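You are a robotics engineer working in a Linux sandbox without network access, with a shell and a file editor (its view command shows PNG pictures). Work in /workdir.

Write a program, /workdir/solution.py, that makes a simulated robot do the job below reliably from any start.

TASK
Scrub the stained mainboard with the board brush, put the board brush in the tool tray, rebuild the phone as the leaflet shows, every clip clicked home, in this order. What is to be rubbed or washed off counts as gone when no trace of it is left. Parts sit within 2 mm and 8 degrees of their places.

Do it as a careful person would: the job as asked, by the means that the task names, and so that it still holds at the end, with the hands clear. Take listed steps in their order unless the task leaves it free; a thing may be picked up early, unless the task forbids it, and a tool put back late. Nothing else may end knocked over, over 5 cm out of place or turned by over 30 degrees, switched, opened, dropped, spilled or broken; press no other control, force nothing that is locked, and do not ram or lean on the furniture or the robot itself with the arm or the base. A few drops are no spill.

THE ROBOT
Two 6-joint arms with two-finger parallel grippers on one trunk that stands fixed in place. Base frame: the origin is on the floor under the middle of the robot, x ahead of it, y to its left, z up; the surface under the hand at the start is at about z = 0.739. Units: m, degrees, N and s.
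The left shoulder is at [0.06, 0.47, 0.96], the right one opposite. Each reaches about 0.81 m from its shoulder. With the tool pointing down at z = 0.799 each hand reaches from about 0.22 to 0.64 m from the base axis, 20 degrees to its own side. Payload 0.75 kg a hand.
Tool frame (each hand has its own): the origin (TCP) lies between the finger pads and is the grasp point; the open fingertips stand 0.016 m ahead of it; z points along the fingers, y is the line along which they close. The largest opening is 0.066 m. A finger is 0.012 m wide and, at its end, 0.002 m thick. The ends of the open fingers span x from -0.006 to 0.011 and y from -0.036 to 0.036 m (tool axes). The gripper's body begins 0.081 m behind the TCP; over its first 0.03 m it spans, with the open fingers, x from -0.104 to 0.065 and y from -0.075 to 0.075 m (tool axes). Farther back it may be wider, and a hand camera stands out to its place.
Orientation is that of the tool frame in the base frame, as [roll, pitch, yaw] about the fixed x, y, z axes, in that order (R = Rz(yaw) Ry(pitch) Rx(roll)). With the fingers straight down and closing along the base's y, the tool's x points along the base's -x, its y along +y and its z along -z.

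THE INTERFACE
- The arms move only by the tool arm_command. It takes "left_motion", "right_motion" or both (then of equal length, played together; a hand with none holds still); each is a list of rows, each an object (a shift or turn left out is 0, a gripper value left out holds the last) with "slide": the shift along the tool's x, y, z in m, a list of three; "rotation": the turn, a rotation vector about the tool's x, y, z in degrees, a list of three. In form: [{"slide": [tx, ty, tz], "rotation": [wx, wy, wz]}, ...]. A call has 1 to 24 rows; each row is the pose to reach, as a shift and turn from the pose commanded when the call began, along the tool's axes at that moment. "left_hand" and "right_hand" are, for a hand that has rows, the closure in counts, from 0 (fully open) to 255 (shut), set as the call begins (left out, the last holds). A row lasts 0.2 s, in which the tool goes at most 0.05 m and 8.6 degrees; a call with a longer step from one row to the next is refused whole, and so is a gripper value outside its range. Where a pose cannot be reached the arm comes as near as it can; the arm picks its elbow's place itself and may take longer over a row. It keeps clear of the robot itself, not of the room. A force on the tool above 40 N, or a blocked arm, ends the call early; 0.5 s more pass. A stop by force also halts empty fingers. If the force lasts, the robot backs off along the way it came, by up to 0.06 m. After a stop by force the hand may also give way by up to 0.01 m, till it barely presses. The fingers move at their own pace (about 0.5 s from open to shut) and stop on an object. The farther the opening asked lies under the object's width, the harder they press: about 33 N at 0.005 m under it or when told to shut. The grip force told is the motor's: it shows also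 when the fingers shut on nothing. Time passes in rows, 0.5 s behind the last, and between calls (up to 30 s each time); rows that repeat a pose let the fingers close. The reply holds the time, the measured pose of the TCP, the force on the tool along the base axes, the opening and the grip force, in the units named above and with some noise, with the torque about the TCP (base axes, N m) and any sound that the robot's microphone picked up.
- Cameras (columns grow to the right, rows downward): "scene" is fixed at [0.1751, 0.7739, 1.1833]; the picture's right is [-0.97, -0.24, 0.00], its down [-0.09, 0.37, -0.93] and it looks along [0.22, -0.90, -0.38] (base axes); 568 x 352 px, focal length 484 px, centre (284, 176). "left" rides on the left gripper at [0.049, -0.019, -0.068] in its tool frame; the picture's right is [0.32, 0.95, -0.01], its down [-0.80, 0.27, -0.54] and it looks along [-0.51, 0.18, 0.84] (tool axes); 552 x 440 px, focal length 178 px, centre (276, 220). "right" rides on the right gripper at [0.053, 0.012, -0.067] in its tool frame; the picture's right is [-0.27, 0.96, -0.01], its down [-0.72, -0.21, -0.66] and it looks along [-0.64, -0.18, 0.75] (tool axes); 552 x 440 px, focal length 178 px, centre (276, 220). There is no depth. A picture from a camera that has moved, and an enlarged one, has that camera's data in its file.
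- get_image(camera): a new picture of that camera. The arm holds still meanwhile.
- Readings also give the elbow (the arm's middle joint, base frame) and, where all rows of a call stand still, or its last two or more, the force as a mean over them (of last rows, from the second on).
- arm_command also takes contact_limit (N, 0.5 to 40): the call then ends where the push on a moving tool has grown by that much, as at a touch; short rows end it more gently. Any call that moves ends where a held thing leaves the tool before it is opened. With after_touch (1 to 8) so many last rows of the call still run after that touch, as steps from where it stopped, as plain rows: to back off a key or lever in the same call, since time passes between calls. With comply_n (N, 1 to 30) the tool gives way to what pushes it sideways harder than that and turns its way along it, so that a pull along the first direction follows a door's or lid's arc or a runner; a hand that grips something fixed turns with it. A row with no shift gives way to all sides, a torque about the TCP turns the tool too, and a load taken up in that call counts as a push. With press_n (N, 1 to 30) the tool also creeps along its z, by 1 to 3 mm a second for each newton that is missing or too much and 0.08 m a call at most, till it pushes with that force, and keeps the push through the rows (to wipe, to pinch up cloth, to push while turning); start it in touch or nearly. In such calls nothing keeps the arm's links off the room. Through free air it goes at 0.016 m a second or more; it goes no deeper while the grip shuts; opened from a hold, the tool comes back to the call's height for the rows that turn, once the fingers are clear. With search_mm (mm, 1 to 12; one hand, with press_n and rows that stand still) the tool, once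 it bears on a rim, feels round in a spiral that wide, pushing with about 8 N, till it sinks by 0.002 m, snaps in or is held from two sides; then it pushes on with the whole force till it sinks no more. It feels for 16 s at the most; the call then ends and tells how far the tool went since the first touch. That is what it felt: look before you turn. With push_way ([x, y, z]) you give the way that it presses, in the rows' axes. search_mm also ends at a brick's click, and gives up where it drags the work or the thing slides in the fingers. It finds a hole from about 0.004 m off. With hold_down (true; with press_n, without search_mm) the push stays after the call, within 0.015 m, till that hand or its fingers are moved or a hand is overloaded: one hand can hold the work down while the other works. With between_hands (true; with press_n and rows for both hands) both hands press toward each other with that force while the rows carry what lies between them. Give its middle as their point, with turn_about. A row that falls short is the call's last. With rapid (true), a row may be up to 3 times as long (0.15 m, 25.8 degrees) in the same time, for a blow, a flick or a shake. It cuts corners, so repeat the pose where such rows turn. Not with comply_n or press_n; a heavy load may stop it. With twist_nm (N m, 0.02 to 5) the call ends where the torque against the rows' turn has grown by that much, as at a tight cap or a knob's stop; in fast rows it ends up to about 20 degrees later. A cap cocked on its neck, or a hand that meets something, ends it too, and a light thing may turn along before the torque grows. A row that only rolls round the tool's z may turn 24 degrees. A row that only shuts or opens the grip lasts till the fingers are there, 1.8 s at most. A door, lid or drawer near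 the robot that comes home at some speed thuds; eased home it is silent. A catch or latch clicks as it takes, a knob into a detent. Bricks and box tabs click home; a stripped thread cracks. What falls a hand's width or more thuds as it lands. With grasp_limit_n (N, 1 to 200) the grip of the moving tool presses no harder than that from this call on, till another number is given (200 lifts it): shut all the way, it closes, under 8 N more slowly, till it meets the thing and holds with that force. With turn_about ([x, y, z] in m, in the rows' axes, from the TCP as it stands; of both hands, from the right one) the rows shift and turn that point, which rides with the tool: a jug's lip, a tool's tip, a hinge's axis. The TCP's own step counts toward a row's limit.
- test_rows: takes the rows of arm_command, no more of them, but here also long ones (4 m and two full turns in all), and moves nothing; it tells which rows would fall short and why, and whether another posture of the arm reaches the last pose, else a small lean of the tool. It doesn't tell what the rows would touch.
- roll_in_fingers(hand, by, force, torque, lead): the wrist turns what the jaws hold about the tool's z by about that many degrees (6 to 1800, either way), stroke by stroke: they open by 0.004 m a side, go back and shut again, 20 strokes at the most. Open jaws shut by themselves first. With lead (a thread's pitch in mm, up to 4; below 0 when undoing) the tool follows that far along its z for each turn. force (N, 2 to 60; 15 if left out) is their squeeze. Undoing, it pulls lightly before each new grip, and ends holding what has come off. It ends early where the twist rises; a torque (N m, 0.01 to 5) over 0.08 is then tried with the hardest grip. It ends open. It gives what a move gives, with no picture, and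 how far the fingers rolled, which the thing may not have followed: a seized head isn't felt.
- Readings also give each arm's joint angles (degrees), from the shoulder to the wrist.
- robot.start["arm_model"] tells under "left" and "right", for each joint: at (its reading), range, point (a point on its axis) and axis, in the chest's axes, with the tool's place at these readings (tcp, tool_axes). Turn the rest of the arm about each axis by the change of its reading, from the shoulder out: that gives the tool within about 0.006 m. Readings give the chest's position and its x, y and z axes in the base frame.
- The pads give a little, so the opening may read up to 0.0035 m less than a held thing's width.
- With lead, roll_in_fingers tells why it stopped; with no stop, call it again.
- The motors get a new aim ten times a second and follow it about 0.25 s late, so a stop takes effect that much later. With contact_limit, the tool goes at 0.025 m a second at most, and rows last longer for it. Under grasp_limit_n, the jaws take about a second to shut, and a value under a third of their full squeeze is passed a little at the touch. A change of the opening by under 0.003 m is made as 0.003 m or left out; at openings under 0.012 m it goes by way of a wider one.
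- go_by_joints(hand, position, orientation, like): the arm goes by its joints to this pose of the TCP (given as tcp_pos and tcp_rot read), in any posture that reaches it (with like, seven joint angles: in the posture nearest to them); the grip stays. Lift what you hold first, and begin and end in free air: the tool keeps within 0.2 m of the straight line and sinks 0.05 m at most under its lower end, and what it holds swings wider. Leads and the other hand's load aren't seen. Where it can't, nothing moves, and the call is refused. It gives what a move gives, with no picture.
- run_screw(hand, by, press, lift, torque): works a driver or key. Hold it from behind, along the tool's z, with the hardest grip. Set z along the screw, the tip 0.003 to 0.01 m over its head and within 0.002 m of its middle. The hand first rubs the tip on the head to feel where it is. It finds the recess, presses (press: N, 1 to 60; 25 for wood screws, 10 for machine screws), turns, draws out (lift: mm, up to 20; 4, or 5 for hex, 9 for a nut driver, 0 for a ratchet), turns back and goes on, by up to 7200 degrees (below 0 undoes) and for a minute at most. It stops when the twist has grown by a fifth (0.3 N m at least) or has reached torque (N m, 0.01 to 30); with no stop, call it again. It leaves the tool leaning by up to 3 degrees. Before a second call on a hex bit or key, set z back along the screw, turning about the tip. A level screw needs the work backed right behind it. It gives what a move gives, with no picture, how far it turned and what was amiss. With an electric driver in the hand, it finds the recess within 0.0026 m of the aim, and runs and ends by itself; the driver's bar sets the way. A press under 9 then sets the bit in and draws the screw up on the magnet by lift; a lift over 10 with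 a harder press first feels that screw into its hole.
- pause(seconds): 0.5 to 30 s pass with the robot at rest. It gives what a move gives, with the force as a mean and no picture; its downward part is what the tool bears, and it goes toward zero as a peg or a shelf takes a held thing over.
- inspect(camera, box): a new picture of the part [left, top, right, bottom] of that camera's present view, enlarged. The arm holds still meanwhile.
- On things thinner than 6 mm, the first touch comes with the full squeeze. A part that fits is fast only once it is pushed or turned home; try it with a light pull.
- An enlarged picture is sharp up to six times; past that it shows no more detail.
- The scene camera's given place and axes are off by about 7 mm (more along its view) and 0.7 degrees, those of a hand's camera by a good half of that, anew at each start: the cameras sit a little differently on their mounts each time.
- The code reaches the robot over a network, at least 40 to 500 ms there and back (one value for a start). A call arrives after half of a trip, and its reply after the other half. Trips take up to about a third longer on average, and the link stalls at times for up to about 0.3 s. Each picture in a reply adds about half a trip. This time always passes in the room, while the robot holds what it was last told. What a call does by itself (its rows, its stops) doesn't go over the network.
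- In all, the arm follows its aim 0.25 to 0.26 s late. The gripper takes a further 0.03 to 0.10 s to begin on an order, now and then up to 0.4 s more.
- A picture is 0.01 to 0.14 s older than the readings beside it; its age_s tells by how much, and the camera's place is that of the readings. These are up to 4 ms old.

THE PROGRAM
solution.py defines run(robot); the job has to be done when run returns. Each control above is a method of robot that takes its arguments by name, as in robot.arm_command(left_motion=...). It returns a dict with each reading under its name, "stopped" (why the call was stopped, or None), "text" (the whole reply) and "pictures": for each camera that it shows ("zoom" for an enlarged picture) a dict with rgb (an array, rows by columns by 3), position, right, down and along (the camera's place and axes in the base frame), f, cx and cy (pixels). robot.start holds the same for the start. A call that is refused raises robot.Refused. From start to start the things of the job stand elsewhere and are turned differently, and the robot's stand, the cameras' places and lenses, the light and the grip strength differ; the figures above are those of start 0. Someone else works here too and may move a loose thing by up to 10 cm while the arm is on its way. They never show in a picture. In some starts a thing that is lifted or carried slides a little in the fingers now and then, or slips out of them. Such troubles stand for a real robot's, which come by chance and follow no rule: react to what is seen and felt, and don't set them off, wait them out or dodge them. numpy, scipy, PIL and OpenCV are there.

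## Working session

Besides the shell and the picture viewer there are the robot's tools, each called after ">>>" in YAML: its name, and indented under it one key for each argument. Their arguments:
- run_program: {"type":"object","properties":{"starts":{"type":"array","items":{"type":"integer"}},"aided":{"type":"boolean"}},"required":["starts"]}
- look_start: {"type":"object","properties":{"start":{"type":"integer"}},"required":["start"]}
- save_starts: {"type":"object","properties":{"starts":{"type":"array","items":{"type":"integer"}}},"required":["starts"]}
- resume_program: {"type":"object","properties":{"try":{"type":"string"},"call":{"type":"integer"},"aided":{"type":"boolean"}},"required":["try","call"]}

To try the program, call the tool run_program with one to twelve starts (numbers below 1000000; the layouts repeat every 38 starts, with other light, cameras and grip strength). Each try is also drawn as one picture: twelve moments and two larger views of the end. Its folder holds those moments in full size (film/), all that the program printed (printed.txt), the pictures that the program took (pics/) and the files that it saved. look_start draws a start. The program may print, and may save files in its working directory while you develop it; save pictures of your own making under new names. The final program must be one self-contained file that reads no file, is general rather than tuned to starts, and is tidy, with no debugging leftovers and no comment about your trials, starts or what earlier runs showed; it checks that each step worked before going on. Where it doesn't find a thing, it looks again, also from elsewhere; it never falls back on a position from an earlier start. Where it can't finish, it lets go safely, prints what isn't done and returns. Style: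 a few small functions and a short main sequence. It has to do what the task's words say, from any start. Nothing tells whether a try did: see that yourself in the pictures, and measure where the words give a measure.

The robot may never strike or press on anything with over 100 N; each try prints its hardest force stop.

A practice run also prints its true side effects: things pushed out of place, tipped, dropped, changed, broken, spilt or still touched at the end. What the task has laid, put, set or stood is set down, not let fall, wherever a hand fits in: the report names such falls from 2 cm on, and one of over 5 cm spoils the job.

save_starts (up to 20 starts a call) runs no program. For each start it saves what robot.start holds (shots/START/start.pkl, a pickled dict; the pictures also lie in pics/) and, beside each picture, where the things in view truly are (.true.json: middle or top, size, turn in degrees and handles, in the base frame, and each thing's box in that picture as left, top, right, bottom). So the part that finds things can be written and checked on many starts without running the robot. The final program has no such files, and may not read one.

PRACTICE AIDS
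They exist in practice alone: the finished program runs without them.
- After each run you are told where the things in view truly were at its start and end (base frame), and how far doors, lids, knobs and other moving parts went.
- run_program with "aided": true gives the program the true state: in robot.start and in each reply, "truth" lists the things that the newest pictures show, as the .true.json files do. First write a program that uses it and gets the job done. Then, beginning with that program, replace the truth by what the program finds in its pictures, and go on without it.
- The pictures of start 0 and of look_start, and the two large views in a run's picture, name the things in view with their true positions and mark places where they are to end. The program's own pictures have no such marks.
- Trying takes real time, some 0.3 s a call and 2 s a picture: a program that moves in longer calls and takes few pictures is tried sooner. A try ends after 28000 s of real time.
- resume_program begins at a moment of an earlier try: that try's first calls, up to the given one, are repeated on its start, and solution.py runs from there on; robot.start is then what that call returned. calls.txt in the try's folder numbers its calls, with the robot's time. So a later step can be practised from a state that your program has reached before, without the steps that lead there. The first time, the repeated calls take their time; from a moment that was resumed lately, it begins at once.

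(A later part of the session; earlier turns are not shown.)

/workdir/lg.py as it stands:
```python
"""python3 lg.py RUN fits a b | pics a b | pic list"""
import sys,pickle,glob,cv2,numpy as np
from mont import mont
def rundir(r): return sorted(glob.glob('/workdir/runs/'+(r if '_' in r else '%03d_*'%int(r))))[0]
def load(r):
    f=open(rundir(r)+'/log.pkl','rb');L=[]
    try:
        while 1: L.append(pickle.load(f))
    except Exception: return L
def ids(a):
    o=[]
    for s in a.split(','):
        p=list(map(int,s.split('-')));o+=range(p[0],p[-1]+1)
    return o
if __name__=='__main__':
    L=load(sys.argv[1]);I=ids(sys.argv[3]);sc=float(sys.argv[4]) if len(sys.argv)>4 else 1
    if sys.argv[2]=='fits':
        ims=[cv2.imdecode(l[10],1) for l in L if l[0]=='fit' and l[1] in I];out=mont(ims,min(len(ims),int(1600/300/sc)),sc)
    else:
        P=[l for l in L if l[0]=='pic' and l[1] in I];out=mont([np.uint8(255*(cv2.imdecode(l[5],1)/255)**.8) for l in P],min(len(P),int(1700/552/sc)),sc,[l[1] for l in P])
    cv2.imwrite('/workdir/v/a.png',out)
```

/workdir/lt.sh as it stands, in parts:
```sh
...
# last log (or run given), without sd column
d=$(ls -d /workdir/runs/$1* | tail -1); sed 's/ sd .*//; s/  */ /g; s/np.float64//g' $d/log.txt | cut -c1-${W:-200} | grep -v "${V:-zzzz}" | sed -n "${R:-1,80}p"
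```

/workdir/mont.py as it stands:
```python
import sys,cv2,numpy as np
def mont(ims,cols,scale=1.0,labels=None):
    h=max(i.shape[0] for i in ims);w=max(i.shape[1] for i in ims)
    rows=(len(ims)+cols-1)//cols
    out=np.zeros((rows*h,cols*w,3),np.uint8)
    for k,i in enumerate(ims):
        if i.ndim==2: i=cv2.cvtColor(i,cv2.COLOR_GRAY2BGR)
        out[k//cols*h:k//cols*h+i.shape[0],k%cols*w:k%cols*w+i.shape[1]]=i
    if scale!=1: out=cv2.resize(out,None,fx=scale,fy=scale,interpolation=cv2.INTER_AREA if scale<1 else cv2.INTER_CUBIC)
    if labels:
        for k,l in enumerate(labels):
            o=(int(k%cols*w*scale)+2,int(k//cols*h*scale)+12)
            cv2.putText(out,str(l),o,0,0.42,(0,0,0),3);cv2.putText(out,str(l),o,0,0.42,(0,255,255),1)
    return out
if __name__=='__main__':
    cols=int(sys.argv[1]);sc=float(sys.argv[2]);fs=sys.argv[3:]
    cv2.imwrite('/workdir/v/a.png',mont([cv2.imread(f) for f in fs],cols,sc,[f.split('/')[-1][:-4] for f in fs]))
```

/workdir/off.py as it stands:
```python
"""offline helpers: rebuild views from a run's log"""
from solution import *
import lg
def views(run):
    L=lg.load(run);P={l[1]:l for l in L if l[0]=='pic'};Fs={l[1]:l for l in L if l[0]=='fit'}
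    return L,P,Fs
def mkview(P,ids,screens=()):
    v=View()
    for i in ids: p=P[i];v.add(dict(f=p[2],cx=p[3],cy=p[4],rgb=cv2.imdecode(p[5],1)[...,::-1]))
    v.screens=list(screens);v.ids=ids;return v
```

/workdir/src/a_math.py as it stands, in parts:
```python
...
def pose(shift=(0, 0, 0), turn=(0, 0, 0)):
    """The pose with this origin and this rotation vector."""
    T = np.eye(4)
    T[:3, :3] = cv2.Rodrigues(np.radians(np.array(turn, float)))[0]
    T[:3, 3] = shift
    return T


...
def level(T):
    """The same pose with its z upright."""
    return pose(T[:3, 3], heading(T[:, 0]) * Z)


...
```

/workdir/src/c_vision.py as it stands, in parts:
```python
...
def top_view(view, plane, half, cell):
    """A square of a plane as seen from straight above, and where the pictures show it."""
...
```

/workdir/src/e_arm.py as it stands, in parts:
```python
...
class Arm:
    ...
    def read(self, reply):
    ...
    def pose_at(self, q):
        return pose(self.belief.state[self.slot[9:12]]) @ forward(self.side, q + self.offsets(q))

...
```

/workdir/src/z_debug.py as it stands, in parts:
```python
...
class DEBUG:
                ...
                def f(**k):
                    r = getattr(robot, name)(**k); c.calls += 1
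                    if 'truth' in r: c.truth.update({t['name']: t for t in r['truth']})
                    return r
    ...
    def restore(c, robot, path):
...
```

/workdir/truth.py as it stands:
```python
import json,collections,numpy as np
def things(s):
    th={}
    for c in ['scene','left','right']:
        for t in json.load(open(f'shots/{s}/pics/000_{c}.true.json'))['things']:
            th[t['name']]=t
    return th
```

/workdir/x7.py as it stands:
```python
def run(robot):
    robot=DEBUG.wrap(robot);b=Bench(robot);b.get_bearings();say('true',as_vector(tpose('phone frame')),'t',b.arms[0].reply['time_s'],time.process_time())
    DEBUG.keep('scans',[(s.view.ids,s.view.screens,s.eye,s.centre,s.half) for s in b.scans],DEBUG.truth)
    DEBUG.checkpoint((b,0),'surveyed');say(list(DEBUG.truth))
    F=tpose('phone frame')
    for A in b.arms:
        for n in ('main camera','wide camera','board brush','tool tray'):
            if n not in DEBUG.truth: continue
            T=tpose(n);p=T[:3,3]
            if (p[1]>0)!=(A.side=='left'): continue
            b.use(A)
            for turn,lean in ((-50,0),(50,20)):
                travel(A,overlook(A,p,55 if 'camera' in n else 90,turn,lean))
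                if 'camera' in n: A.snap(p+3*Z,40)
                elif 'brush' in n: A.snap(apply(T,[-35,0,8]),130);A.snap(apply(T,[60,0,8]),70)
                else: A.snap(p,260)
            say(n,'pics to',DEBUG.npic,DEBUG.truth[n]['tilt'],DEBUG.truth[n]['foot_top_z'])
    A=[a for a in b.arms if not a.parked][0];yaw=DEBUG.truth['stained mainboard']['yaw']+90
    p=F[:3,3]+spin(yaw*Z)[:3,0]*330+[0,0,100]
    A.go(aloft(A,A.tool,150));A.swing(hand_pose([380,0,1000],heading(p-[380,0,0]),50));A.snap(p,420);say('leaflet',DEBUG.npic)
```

View /workdir/v/a.png

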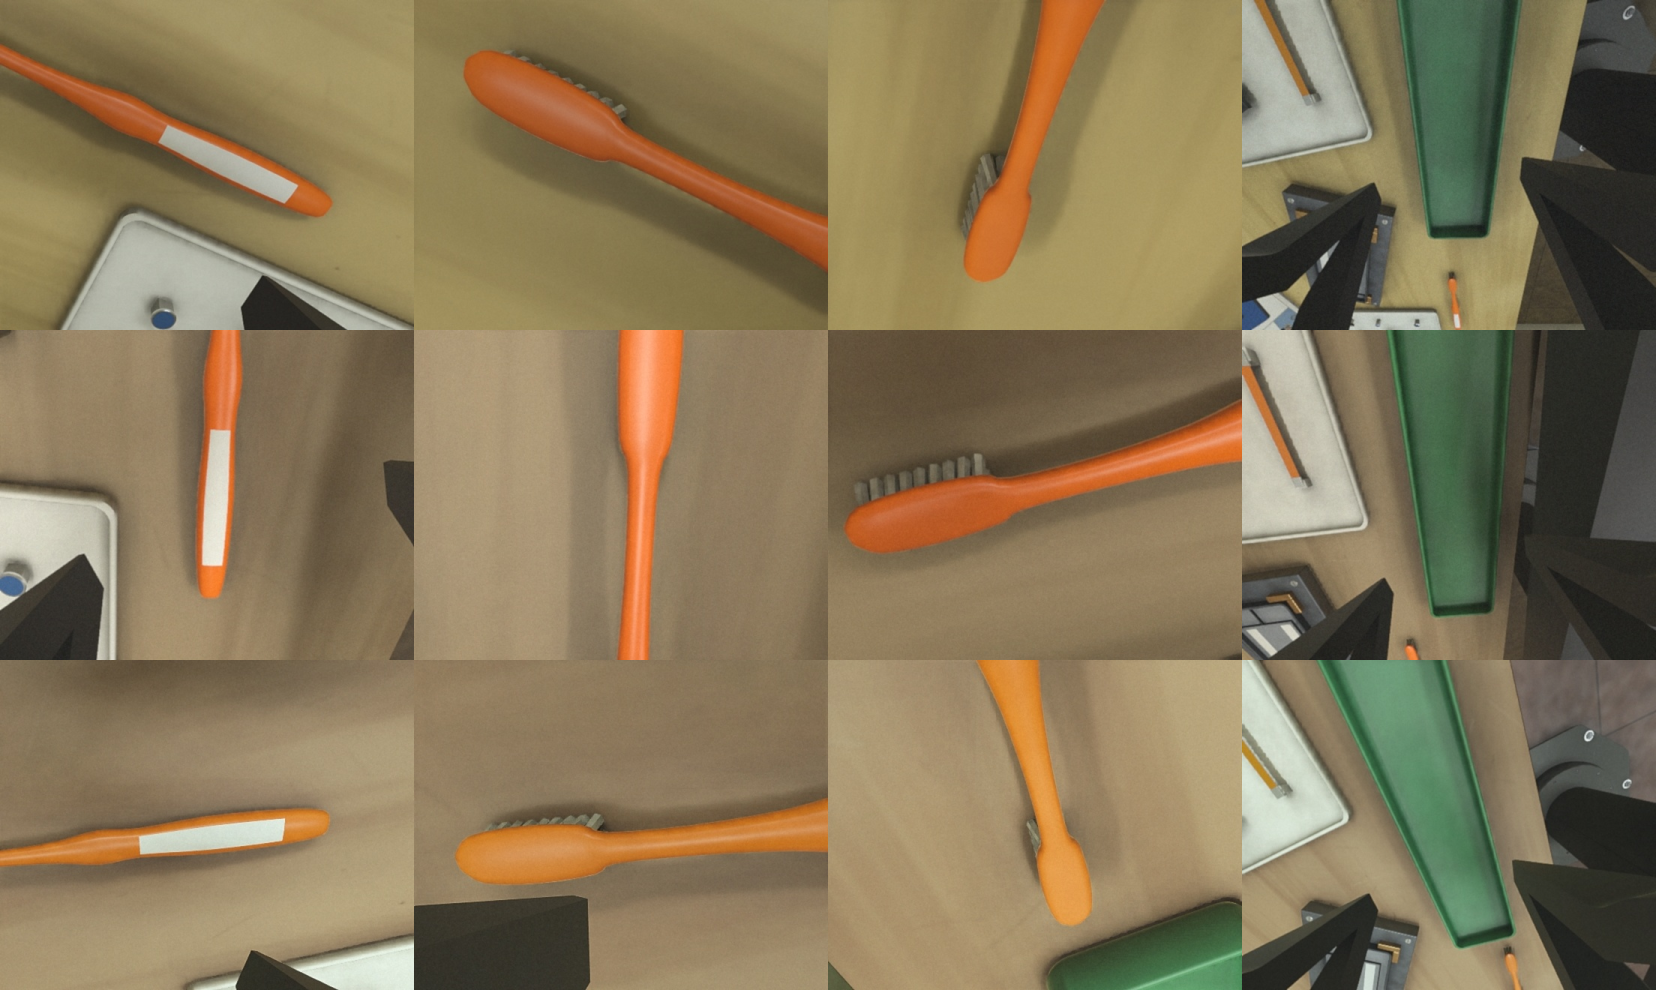

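```bash
cd /workdir && cat >> off.py <<'E'
import glob
def bench(run):
    """the bench after the survey, with its scans' pictures, and the truth"""
    L,P,Fs=views(run);sc=[l for l in L if l[0]=='scans'][0]
    b=DEBUG.restore(None,sorted(glob.glob(lg.rundir(run)+'/ck*.pkl'),key=lambda f:int(f.split('ck')[-1][:-4]))[0])[0]
    return b,P,sc[1],sc[2]
def eye_of(b,p):
    A=[a for a in b.arms if a.side==p[6]][0];return A.pose_at(p[7])@A.mount
def true_pose(b,truth,n):
    def tp(t): return pose(np.r_[(t.get('centre') or t['top'])[:2],t['foot_top_z'][0] if 'foot_top_z' in t else t['top'][2]-.004]*1000,t['yaw']*Z)
    return level(b.phone.pose)@inv(tp(truth['phone frame']))@tp(truth[n])
E
cat > t3.py <<'E'
from off import *
from mont import mont
import re
ims=[]
for r in ('030_start4','030_start53'):
    b,P,sc,truth=bench(r);t=open(lg.rundir(r)+'/log.txt').read();T=true_pose(b,truth,'board brush');T[2,3]=b.belief.table
    n=int(re.search(r'brush pics to (\d+)',t)[1])
    for ids in ((n-3,n-2),(n-1,n)):
        pl=T@pose(9*Z,-3*Y)
        im=top_view(mkview(P,ids),inv(eye_of(b,P[ids[0]]))@pl,100,.125)[0][800-110:800+110,:,::-1].clip(0,255).astype(np.uint8).copy()
        for x in range(-90,100,10): cv2.line(im,(800+8*x,0),(800+8*x,220),(90,90,90),1);cv2.putText(im,str(x),(802+8*x,214),0,.4,(255,255,255),1)
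        for y in (-5,0,5): cv2.line(im,(0,110+8*y),(1600,110+8*y),(90,90,90),1)
        ims.append(im)
print(truth['tool tray'],[v for k,v in truth.items() if 'parts tray' in k],list(truth))
cv2.imwrite('v/a.png',mont(ims,1))
E
python3 t3.py; python3 - <<'E'
import sys;sys.path.insert(0,'/workdir')
import os;os.chdir('/workdir')
from truth import things
for n in ('large parts tray','small parts tray','tool tray','board brush'):
    print(n,sorted({tuple(things(k)[n].get('size',())) for k in range(38) if n in things(k)}))
print({n for k in range(38) for n in things(k)})
E
```

```text
{'name': 'tool tray', 'centre': [0.358, -0.179, 0.756], 'size': [0.236, 0.063, 0.02], 'yaw': -80.0, 'tilt': 0, 'foot_top_z': [0.746, 0.766]} [{'name': 'small parts tray', 'centre': [0.446, 0.235, 0.754], 'size': [0.24, 0.22, 0.015], 'yaw': -74.0, 'tilt': 0, 'foot_top_z': [0.746, 0.761]}, {'name': 'large parts tray', 'centre': [0.567, -0.286, 0.755], 'size': [0.239, 0.239, 0.018], 'yaw': -78.0, 'tilt': 0, 'foot_top_z': [0.746, 0.765]}] ['board brush', 'stained mainboard', 'tool tray', 'coin motor', 'charging board', 'flat battery', 'main camera', 'loudspeaker', 'board shield', 'fingerprint sensor', 'back cover', 'camera bezel', 'small parts tray', 'screen cloth', 'phone frame', 'phone jig', 'link ribbon', 'large parts tray', 'earpiece', 'wide camera', 'grey barrel plug', 'red banana plug', 'selfie camera']
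large parts tray [(0.224, 0.224, 0.018), (0.228, 0.228, 0.018), (0.234, 0.234, 0.017), (0.236, 0.236, 0.016), (0.255, 0.255, 0.017)]
small parts tray [(0.24, 0.22, 0.015)]
tool tray [(0.213, 0.061), (0.217, 0.066, 0.02), (0.217, 0.067, 0.019), (0.222, 0.06, 0.021), (0.222, 0.061, 0.019), (0.223, 0.057), (0.223, 0.069, 0.02), (0.223, 0.07, 0.021), (0.224, 0.058), (0.224, 0.067, 0.019), (0.224, 0.069, 0.021), (0.225, 0.066, 0.02), (0.226, 0.056), (0.227, 0.06, 0.019), (0.227, 0.064, 0.022), (0.228, 0.062, 0.019), (0.228, 0.065, 0.021), (0.229, 0.06), (0.23, 0.057), (0.23, 0.066, 0.021), (0.234, 0.062, 0.019), (0.237, 0.057), (0.237, 0.065, 0.019), (0.237, 0.067, 0.019), (0.238, 0.067, 0.021), (0.24, 0.067, 0.021), (0.241, 0.061, 0.021), (0.241, 0.062, 0.019), (0.243, 0.07, 0.021), (0.244, 0.064, 0.02), (0.246, 0.067, 0.019), (0.247, 0.061, 0.021), (0.248, 0.055), (0.248, 0.06), (0.25, 0.07, 0.019), (0.251, 0.062, 0.021), (0.253, 0.066, 0.021)]
board brush [(0.179, 0.015, 0.016)]
{'selfie camera', 'coin motor', 'small parts tray', 'screen cloth', 'wide camera', 'board shield', 'back cover', 'main camera', 'board brush', 'fingerprint sensor', 'loudspeaker', 'flat battery', 'camera bezel', 'link ribbon', 'stained mainboard', 'earpiece', 'phone frame', 'tool tray', 'phone jig', 'charging board', 'large parts tray'}
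```

View /workdir/v/a.png

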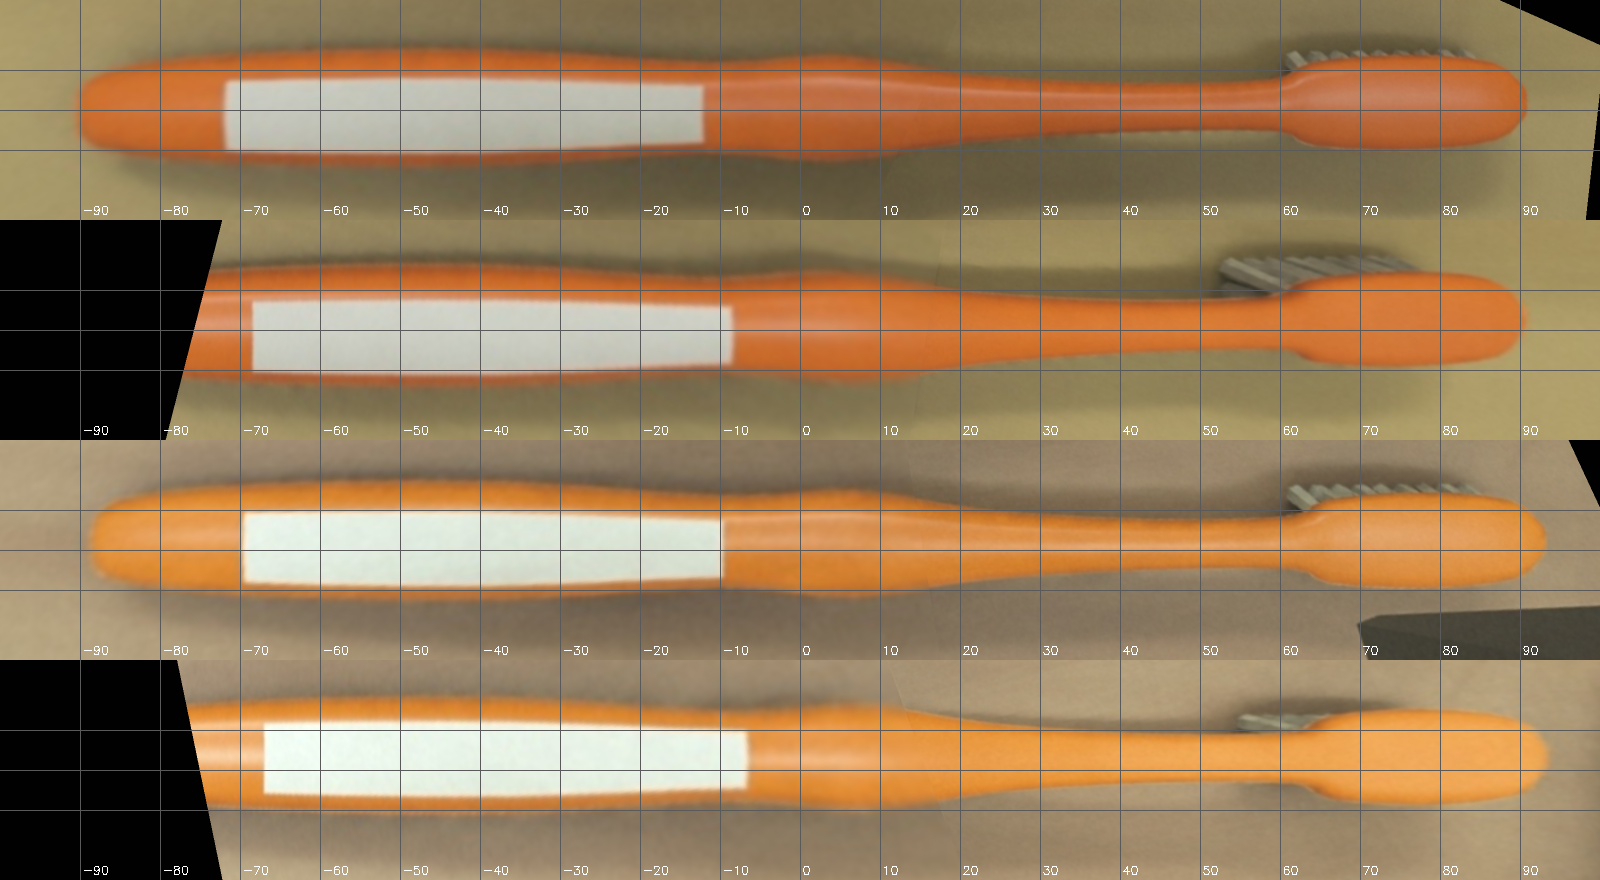

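```bash
cd /workdir && ls && wc -l src/*.py
```

```text
a3.py
a4.py
a5.py
b1.py
b10.py
b2.py
b3.py
b4.py
b5.py
b6.py
b7.py
b8.py
b9.py
ba.py
d36.py
f1.py
f2.py
geo.py
kin.py
lg.py
lib0.py
lib1.py
lt.sh
m1.py
m2.py
mk.sh
mont.py
off.py
parts0.py
pg.py
pics
runs
shots
solution.py
src
st.py
start0
t1.py
t2.py
t3.py
truth.py
v
x1.py
x2.py
x3.py
x4.py
x5.py
x6.py
x7.py
x_common.py
x_hand.py
  120 src/a_math.py
  206 src/b_shapes.py
  278 src/c_vision.py
   41 src/d_parts.py
  220 src/e_arm.py
   77 src/f_plan.py
  162 src/g_hand.py
   93 src/h_bench.py
  116 src/z_debug.py
 1313 total
```

```bash
cd /workdir && cat src/a_math.py src/b_shapes.py src/d_parts.py
```

```text
from itertools import product

import cv2
import numpy as np
from numpy.linalg import inv, norm
from scipy import fft
from scipy.ndimage import gaussian_filter1d
from scipy.spatial.transform import Rotation

# ---------------------------------------------------------------- geometry
# Lengths are in mm, angles in degrees, poses are 4 x 4 matrices.

X, Y, Z = np.eye(3)


def pose(shift=(0, 0, 0), turn=(0, 0, 0)):
    """The pose with this origin and this rotation vector."""
    T = np.eye(4)
    T[:3, :3] = cv2.Rodrigues(np.radians(np.array(turn, float)))[0]
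    T[:3, 3] = shift
    return T


def spin(turn):
    return pose(turn=turn)


def nudge(x):
    return pose(x[:3], x[3:6])


def as_vector(T):
    """Origin and rotation vector of a pose; the inverse of nudge."""
    R = T[:3, :3]
    w = np.array([R[2, 1] - R[1, 2], R[0, 2] - R[2, 0], R[1, 0] - R[0, 1]]) / 2
    if np.trace(R) < 0:
        return np.r_[T[:3, 3], Rotation.from_matrix(R).as_rotvec(degrees=True)]
    angle = np.arctan2(norm(w), (np.trace(R) - 1) / 2)
    return np.concatenate([T[:3, 3], np.degrees(w / np.sinc(angle / np.pi))])


def apply(T, points):
    return np.asarray(points) @ T[:3, :3].T + T[:3, 3]


def unit(v):
    return v / np.maximum(norm(v, axis=-1, keepdims=True), 1e-9)


def heading(v):
    return np.degrees(np.arctan2(v[1], v[0]))


def wrap(angle, period=360):
    return (angle + period / 2) % period - period / 2


def tilt(T):
    return np.degrees(np.arccos(np.clip(T[2, 2], -1, 1)))


def level(T):
    """The same pose with its z upright."""
    return pose(T[:3, 3], heading(T[:, 0]) * Z)


def between(A, B, t):
    """The pose at the fraction t of the straight way from A to B."""
    return A @ nudge(t * as_vector(inv(A) @ B))


def adjoint(T):
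    """Turns a small motion in the axes of T into the same motion in the outer axes."""
    A = np.zeros((6, 6))
    A[:3, :3] = A[3:, 3:] = T[:3, :3]
    A[:3, 3:] = np.radians(np.cross(T[:3, 3], T[:3, :3].T).T)
    return A


# -------------------------------------------------------------- kinematics

SHOULDER = {"left": np.array([60., 470, 960]), "right": np.array([60., -470, 960])}
MIRROR = {"left": np.array([-1, 1, 1, -1, 1, -1]), "right": np.ones(6)}
AXES = np.array([Z, Y, Y, X, Y, X])
HAND_LENGTH, CROOK = 199.75, 59.55
LINKS = [pose(), pose([CROOK, 0, 300], -90 * Y), pose(300 * X), pose(), pose(), pose(HAND_LENGTH * X, 90 * Y)]


def chain(side, q):
    """The frames of the six joints and of the tool."""
    frames = [pose(SHOULDER[side])]
    for angle, axis, link in zip(q * MIRROR[side], AXES, LINKS):
        frames.append(frames[-1] @ spin(angle * axis) @ link)
    return frames


def forward(side, q):
    return chain(side, q)[-1]


def jacobian(side, q):
    """The tool's motion, in its own axes, for one degree of each joint."""
    frames = np.array(chain(side, q))
    frames = inv(frames[-1]) @ frames[:-1]
    axes = np.einsum("jab,jb->ja", frames[:, :3, :3], AXES * MIRROR[side][:, None])
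    return np.c_[np.radians(np.cross(frames[:, :3, 3], axes)), axes].T


def inverse(side, T):
    """The joint angles for a tool pose, or for many, with the elbow up and the wrist bent down."""
    upper, crook = np.hypot(300, CROOK), np.arctan2(CROOK, 300)
    x, y, z = np.moveaxis(T[..., :3, 3] - HAND_LENGTH * T[..., :3, 2] - SHOULDER[side], -1, 0)
    span, waist = np.sqrt(x * x + y * y + z * z), np.arctan2(y, x)
    lift = np.arccos(z / span) - np.arccos(np.minimum(1, (span ** 2 + CROOK ** 2) / (2 * upper * span))) - crook
    elbow = np.arccos(np.clip((span ** 2 - upper ** 2 - 300 ** 2) / (600 * upper), -1, 1)) + crook
    x, y, z = np.moveaxis(T[..., :3, :3], (-2, -1), (0, 1))
    x, y = x * np.cos(waist) + y * np.sin(waist), y * np.cos(waist) - x * np.sin(waist)
    x, z = x * np.sin(lift + elbow) + z * np.cos(lift + elbow), z * np.sin(lift + elbow) - x * np.cos(lift + elbow)
    bends = np.arctan2(y[2], -z[2]), np.arccos(np.clip(x[2], -1, 1)), np.arctan2(x[1], -x[0])
    return np.degrees(np.stack([waist, lift, elbow, *bends], -1)) * MIRROR[side]


# ------------------------------------------------------------------ shapes
# A thing is a list of prisms: (outline, or outline and holes; foot; top; colour).
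# A foot of None is a flat face, a colour of None is shiny metal.

def rect(x0, x1, y0, y1, radius=0):
    if not radius:
        return np.array([[x1, y1], [x0, y1], [x0, y0], [x1, y0]], float)
    a = np.radians(np.arange(4)[:, None] * 90 + np.linspace(0, 90, 5))
    centres = rect(x0 + radius, x1 - radius, y0 + radius, y1 - radius)
    return (centres[:, None] + radius * np.stack([np.cos(a), np.sin(a)], -1)).reshape(-1, 2)


def box(length, width, x=0, y=0, radius=0):
    return rect(x - length / 2, x + length / 2, y - width / 2, y + width / 2, radius)


def disc(diameter, x=0, y=0):
    a = np.arange(32) * np.pi / 16
    return np.stack([x + diameter / 2 * np.cos(a), y + diameter / 2 * np.sin(a)], -1)


def polygon(*numbers):
    return np.array(numbers, float).reshape(-1, 2)


def rings(outline):
    return outline if isinstance(outline, list) else [outline]


def moved(prisms, T):
    return [([ring @ T[:2, :2].T + T[:2, 3] for ring in rings(outline)], None if foot is None else foot + T[2, 3],
             top + T[2, 3], colour) for outline, foot, top, colour in prisms]


class Shape:
    """Points along the edges of some prisms, and a height map that tells which of them an eye sees."""
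    CELL = 0.07

    def __init__(self, prisms):
        self.prisms = prisms = sorted(prisms, key=lambda prism: prism[2])
        extent = np.ptp(np.concatenate([rings(prism[0])[0] for prism in prisms]), axis=0).max()
        self.step = np.clip(extent / 60, 0.5, 1.5)
        points, ways = [], []
        for outline, foot, top, _ in prisms:
            for ring in rings(outline):
                sides = np.roll(ring, -1, 0) - ring
                ends = np.cumsum(norm(sides, axis=1))
                along = np.arange(self.step / 2, ends[-1], self.step)
                i = np.searchsorted(ends, along)
                flat = ring[i] + sides[i] + unit(sides[i]) * (along - ends[i])[:, None]
                for z in [top] if foot is None else [top, foot]:
                    points.append(np.c_[flat, np.full(len(i), z)])
                    ways.append(np.c_[unit(sides[i]), np.zeros(len(i))])
        self.points, self.ways = np.concatenate(points), np.concatenate(ways)
        self.low, self.high = self.points.min(0), self.points.max(0)
        self.labels = np.zeros(self.cell(self.high + 1).astype(int)[::-1], np.uint8)
        for label, prism in enumerate(prisms, 1):
            cv2.fillPoly(self.labels, [np.int32(self.cell(ring) * 16) for ring in rings(prism[0])], label, shift=4)
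        self.tops = np.array([-1e3] + [prism[2] for prism in prisms])
        self.colours = np.log(12 + np.array([np.full(3, np.nan if c is None else c, float)
                                             for c in [None] + [prism[3] for prism in prisms]]))
        self.face = np.median(self.tops[self.labels[::4, ::4][self.labels[::4, ::4] > 0]])
        self.radius = norm(self.points[:, :2], axis=1).max()

    def drawing(self, cell, background):
        """Its colours and its area from above, with its origin in the middle."""
        n = int(self.radius / cell) + 4
        steps = (np.arange(-4 * n, 4 * n) + 0.5) * cell / 4
        palette = np.c_[np.exp(self.colours), np.ones(len(self.colours))]
        palette[np.isnan(palette[:, 0]), :3] = 0.8 * background
        palette[0, :3], palette[0, 3] = background, 0
        fine = np.float32(palette)[self.label(np.stack(np.meshgrid(steps, steps), -1))]
        return cv2.resize(fine, (2 * n, 2 * n), interpolation=cv2.INTER_AREA)

    def cell(self, points):
        return (points[..., :2] - self.low[:2] + 1) / self.CELL

    def label(self, points):
        i = (self.cell(points) + 0.5).astype(int)
        rows, columns = self.labels.shape
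        return self.labels[i[..., 1].clip(0, rows - 1), i[..., 0].clip(0, columns - 1)]

    def clearance(self, points, margin):
        """How far the lowest of these points is above the shape, were they this far off to any side."""
        around = points[:, None, :2] + margin * disc(2)[::4]
        return (points[:, 2] - self.tops[self.label(around)].max(1)).min()

    def corners(self, least=5):
        low, high = np.minimum(self.low, -least), np.maximum(self.high, least)
        return np.c_[rect(low[0], high[0], low[1], high[1]), np.zeros(4)]

    def cast(self, eye, points):
        """For the rays through these points: the prism hit, whether on its side, and at what height."""
        z = np.unique(np.r_[np.arange(self.low[2], self.high[2], 0.25), self.tops[1:]])[::-1]
        labels = self.label(eye[:2] + (points - eye)[:, None, :2] * ((z - eye[2]) / (points[:, 2:] - eye[2]))[..., None])
        hit = self.tops[labels] >= z - 1e-6
        first = hit.argmax(1)
        label = np.where(hit.any(1), labels[np.arange(len(points)), first], 0)
        return label, self.tops[label] > z[first] + 1e-3, np.where(label > 0, z[first], -1e3)

    def edges(self, eye):
        """The edge points that the eye sees, their directions and the change of colour across them."""
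        across = 0.17 * unit(np.cross(self.points - eye, self.ways))
        (a, side_a, z_a), (b, side_b, z_b) = self.cast(eye, self.points - across), self.cast(eye, self.points + across)
        z = self.points[:, 2]
        seen = (((a != b) | (side_a != side_b)) & ~(side_a & side_b)
                & (abs(np.maximum(z_a, z_b) - z) < 0.7) & (np.minimum(z_a, z_b) < z + 0.05))
        return self.points[seen], self.ways[seen], (self.colours[b] - self.colours[a])[seen]


TIP = np.array([3.2, 0, 17.0])      # the middle of the shut fingers' end, in the tool's axes
BLADE_END = TIP + [[5, 1.6, 0], [5, 0, 0], [-5, 0, 0], [-5, 1.6, 0]]
BLADE_TAPER = np.array([[.202, .437, -1], [.123, .089, -1], [-.328, .086, -1], [-.25, .437, -1]])


class Fingers:
    """The outline of the two finger blades at one opening."""
    step = 1.0

    def __init__(self, opening):
        self.opening = opening

    def blades(self, length):
        corners = np.r_[BLADE_END, BLADE_END + length * BLADE_TAPER] + self.opening / 2 * Y
        return [corners, corners * [1, -1, 1]]

    def outline(self):
        """Points all round the ends of the blades."""
        rims = np.array([blade[4:] for length in range(0, 12) for blade in self.blades(length)])
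        return np.linspace(rims, np.roll(rims, 1, 1), 6).reshape(-1, 3)

    def edges(self, eye):
        points, ways = [], []
        for corners in self.blades(16):
            for a, b in corners[[[0, 4], [0, 1], [1, 5], [1, 2], [2, 6]]]:
                side = (corners - eye) @ unit(np.cross(a - eye, b - a))
                if side.min() > -0.05 or side.max() < 0.05:
                    for along in np.arange(0.8, norm(b - a) - 0.6, self.step):
                        points.append(a + along * unit(b - a))
                        ways.append(-np.sign(side.sum()) * unit(b - a))
        return np.array(points), np.array(ways), np.ones((len(points), 3))


# --------------------------------------------------------------- the phone
# Each part's axes are those of the phone once it is in: x from the cameras to the charging port.

BLACK, DARK, GREY, PLATE, WHITE = 25, 48, 130, 170, 230
TEAL, GREEN, BLUE = (35, 85, 105), (40, 110, 65), (55, 90, 170)
GOLD, ORANGE, COPPER = (190, 160, 60), (210, 125, 55), (170, 115, 55)
FLOOR = 3.4         # the inside of the frame, over the top of the jig
JIG, POST, TRAY = 20.0, 13.0, 4.0   # heights over the table

JIG_TOP = [(box(193.3, 109.3, radius=1), None, -0.1, 70)] + [prism for corner in rect(-1, 1, -1, 1) for prism in (
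    (disc(5.9, 89, 47) * corner, None, 0.9, PLATE),
    (polygon(61, 36, 77, 36, 77, 20, 82, 20, 82, 41, 61, 41) * corner, -0.1, 6.5, COPPER))]

FRAME = (
    [(box(147, 65, radius=3.5), None, FLOOR, GREY), ([box(152, 70, radius=6), box(147, 65, radius=3.5)], None, 8.8, DARK),
     (rect(-52, -32, -22, 6), None, FLOOR + .02, ORANGE),
     (rect(-20, 46, -19, -9), None, FLOOR + .02, WHITE), (rect(-20, 46, 17, 27), None, FLOOR + .02, WHITE)]
    + [([box(length + 2, width + 2, x, y), box(length, width, x, y)], FLOOR, FLOOR + 1.8, 35)
       for length, width, x, y in ((14, 14, -63.5, 22), (12, 12, -48, 22), (9, 9, -67, 6.5),
                                   (8.5, 15, -67, -8), (11, 11, -67, -24))]
    + [(rect(*rib), FLOOR, FLOOR + 2.4, 35)
       for rib in ((-60.3, -59.3, -32.5, 12.8), (-25.55, -24.55, -25, 32.5), (51, 52, -25, 32.5),
                   (-25, 51, -25, -24), (52, 73.5, 3.5, 4.5))])


def camera(width, body, barrel, height, lens, colour):
    return [(box(width, width), 0, body, colour), (disc(barrel), body, height, DARK),
            (disc(lens), None, height + .02, BLACK)]


def capped(outline, height, colour, cap, cap_colour):
    return [(outline, 0, height, colour), (cap, None, height + .02, cap_colour)]


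PRISMS = {
    "selfie camera": camera(7.85, 2.6, 5.9, 4.8, 3.7, DARK),
    "coin motor": capped(disc(9.8), 3.6, None, disc(7.6), BLUE),
    "earpiece": capped(box(7.4, 13.8, radius=.5), 3.5, DARK, box(4.45, 10.05), PLATE),
    "wide camera": camera(10.75, 4.4, 8.75, 6.3, 5.15, GOLD),
    "main camera": camera(12.7, 4.5, 10.3, 6.6, 6.15, None),
    "stained mainboard": [
        (polygon(3.65, 32.2, -10.45, 32.2, -10.45, 13.3, -29.35, 13.3, -29.35, -32.2, 29.35, -32.2, 29.35, -25.2,
                 3.65, -25.2), None, 2.1, TEAL),
        (box(10.5, 15, -3.6, 22.4), None, 3.3, PLATE), (box(12.8, 12.8, -19.7, -22.2), None, 3.3, PLATE),
        (box(11.85, 3.95, -20.2, 9), None, 3.15, GOLD), (box(5.5, 4.75, 25.05, -28.7), 2.1, 3.3, DARK)],
    "loudspeaker": capped(box(20, 26.6, radius=3), 4.45, DARK, box(13.1, 18.1), PLATE),
    "charging board": [
        (box(19.85, 34.85, radius=3), None, 2, GREEN), (box(5.05, 6, -5.5, 10.95), None, 2.9, GOLD),
        (box(6.1, 4.6, -5.5, -13.75), 2, 2.85, DARK), (box(7.4, 8.6, 6.05, 10.5, 1), 2, 3.5, PLATE)],
    "flat battery": capped(box(74.6, 55.4, radius=.5), 4.4, DARK, rect(-37.3, -30.45, -27.7, 27.7), GOLD),
    "link ribbon": [(box(54.3, 6), None, 1.35, ORANGE)] + [(box(5.9, 6, x), 0, 1.55, None) for x in (-30.1, 30.1)],
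    "board shield": [
        (polygon(16.2, 29.85, 2.6, 29.85, 2.6, 12.95, -16.2, 12.95, -16.2, -29.85, 16.2, -29.85), 0, 1, PLATE),
        ([disc(13.95, 6.3), disc(12.55, 6.3)], None, 1.3, DARK)]
    + [(box(2, .55, x, y), None, 1.3, DARK) for x, y in ((12.9, 26.9), (12.9, -26.9), (-12.7, -26.9), (-12.7, 10))],
    "fingerprint sensor": capped(disc(11.4), 1.7, None, disc(10.05), BLUE),
    "back cover": [([box(150.6, 69.6, radius=6), rect(-69.95, -41.1, 14.8, 28.9, 1), disc(13, -35.4)],
                    None, 1.6, BLUE)],
    "camera bezel": [(box(33.95, 19, radius=4), 0.2, 1.65, DARK)]
    + [prism for x in (-8, 8) for prism in ((disc(11.2, x), None, 2, PLATE), (disc(8.25, x), None, 2.1, BLACK))],
}


class Part(Thing):
    """A part of the phone.

    seat: its place in the frame; fold: in how many turns it fits there; grips: middle, direction and width of the
    places to pinch it; depth: how far under its foot the fingers reach; buttons: where it is pressed home.
    """

    def __init__(self, name, seat, fold, grips, depth, buttons=((0, 0),)):
        super().__init__(name, Shape(PRISMS[name]))
        self.seats = [pose(seat, 360 * k / fold * Z) for k in range(fold)]
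        self.grips, self.depth, self.buttons = grips, depth, buttons


def across(length, width):
    return [(0, 0, 0, width), (0, 0, 90, length)]


def around(diameter):
    return [(0, 0, yaw, diameter) for yaw in range(0, 180, 15)]


def phone_parts():
    """The parts in the order of the leaflet."""
    return [
        Part("selfie camera", (-67, 6.5, FLOOR), 4, across(7.9, 7.9), 0),
        Part("coin motor", (-67, -24, FLOOR), 24, around(9.8), 0.5),
        Part("earpiece", (-67, -8, FLOOR), 2, across(7.4, 13.8), 0),
        Part("wide camera", (-48, 22, FLOOR), 4, across(10.8, 10.8), 0),
        Part("main camera", (-63.5, 22, FLOOR), 4, across(12.8, 12.8), 0),
        Part("stained mainboard", (-29.7, 0, FLOOR), 1, [(-12.75, -7, 90, 32.8)], 1.5, [(-14, -5)]),
        Part("loudspeaker", (62.75, 18.5, FLOOR), 2, across(19.9, 26.4), 0),
        Part("charging board", (62.75, -14.5, FLOOR), 1, across(19.8, 34.7), 1.5),
        Part("flat battery", (13.25, 4.25, FLOOR), 1, [(x, 0, 0, 54.8) for x in (0, -14, 14)], 0),
        Part("link ribbon", (26.2, -28.4, FLOOR + 2.6), 2, [(0, 0, 0, 6)], 1.5, [(-30, 0), (30, 0), (0, 0)]),
        Part("board shield", (-42, 0, FLOOR + 2.9), 1, [(0, -6, 90, 32.2)], 2.2, [(-2, -6)]),
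        Part("fingerprint sensor", (-35.7, 0, FLOOR + 4.1), 24, around(11.8), 1.8),
        Part("back cover", (0, 0, 8.8), 1, [(-53, -9.9, 0, 49.3)], 1.8,
             [(0, 0), (60, 0), (-60, 0), (0, 28), (0, -28)]),
        Part("camera bezel", (-55.6, 21.8, 10.4), 2, across(33.9, 19), 1.5)]
```

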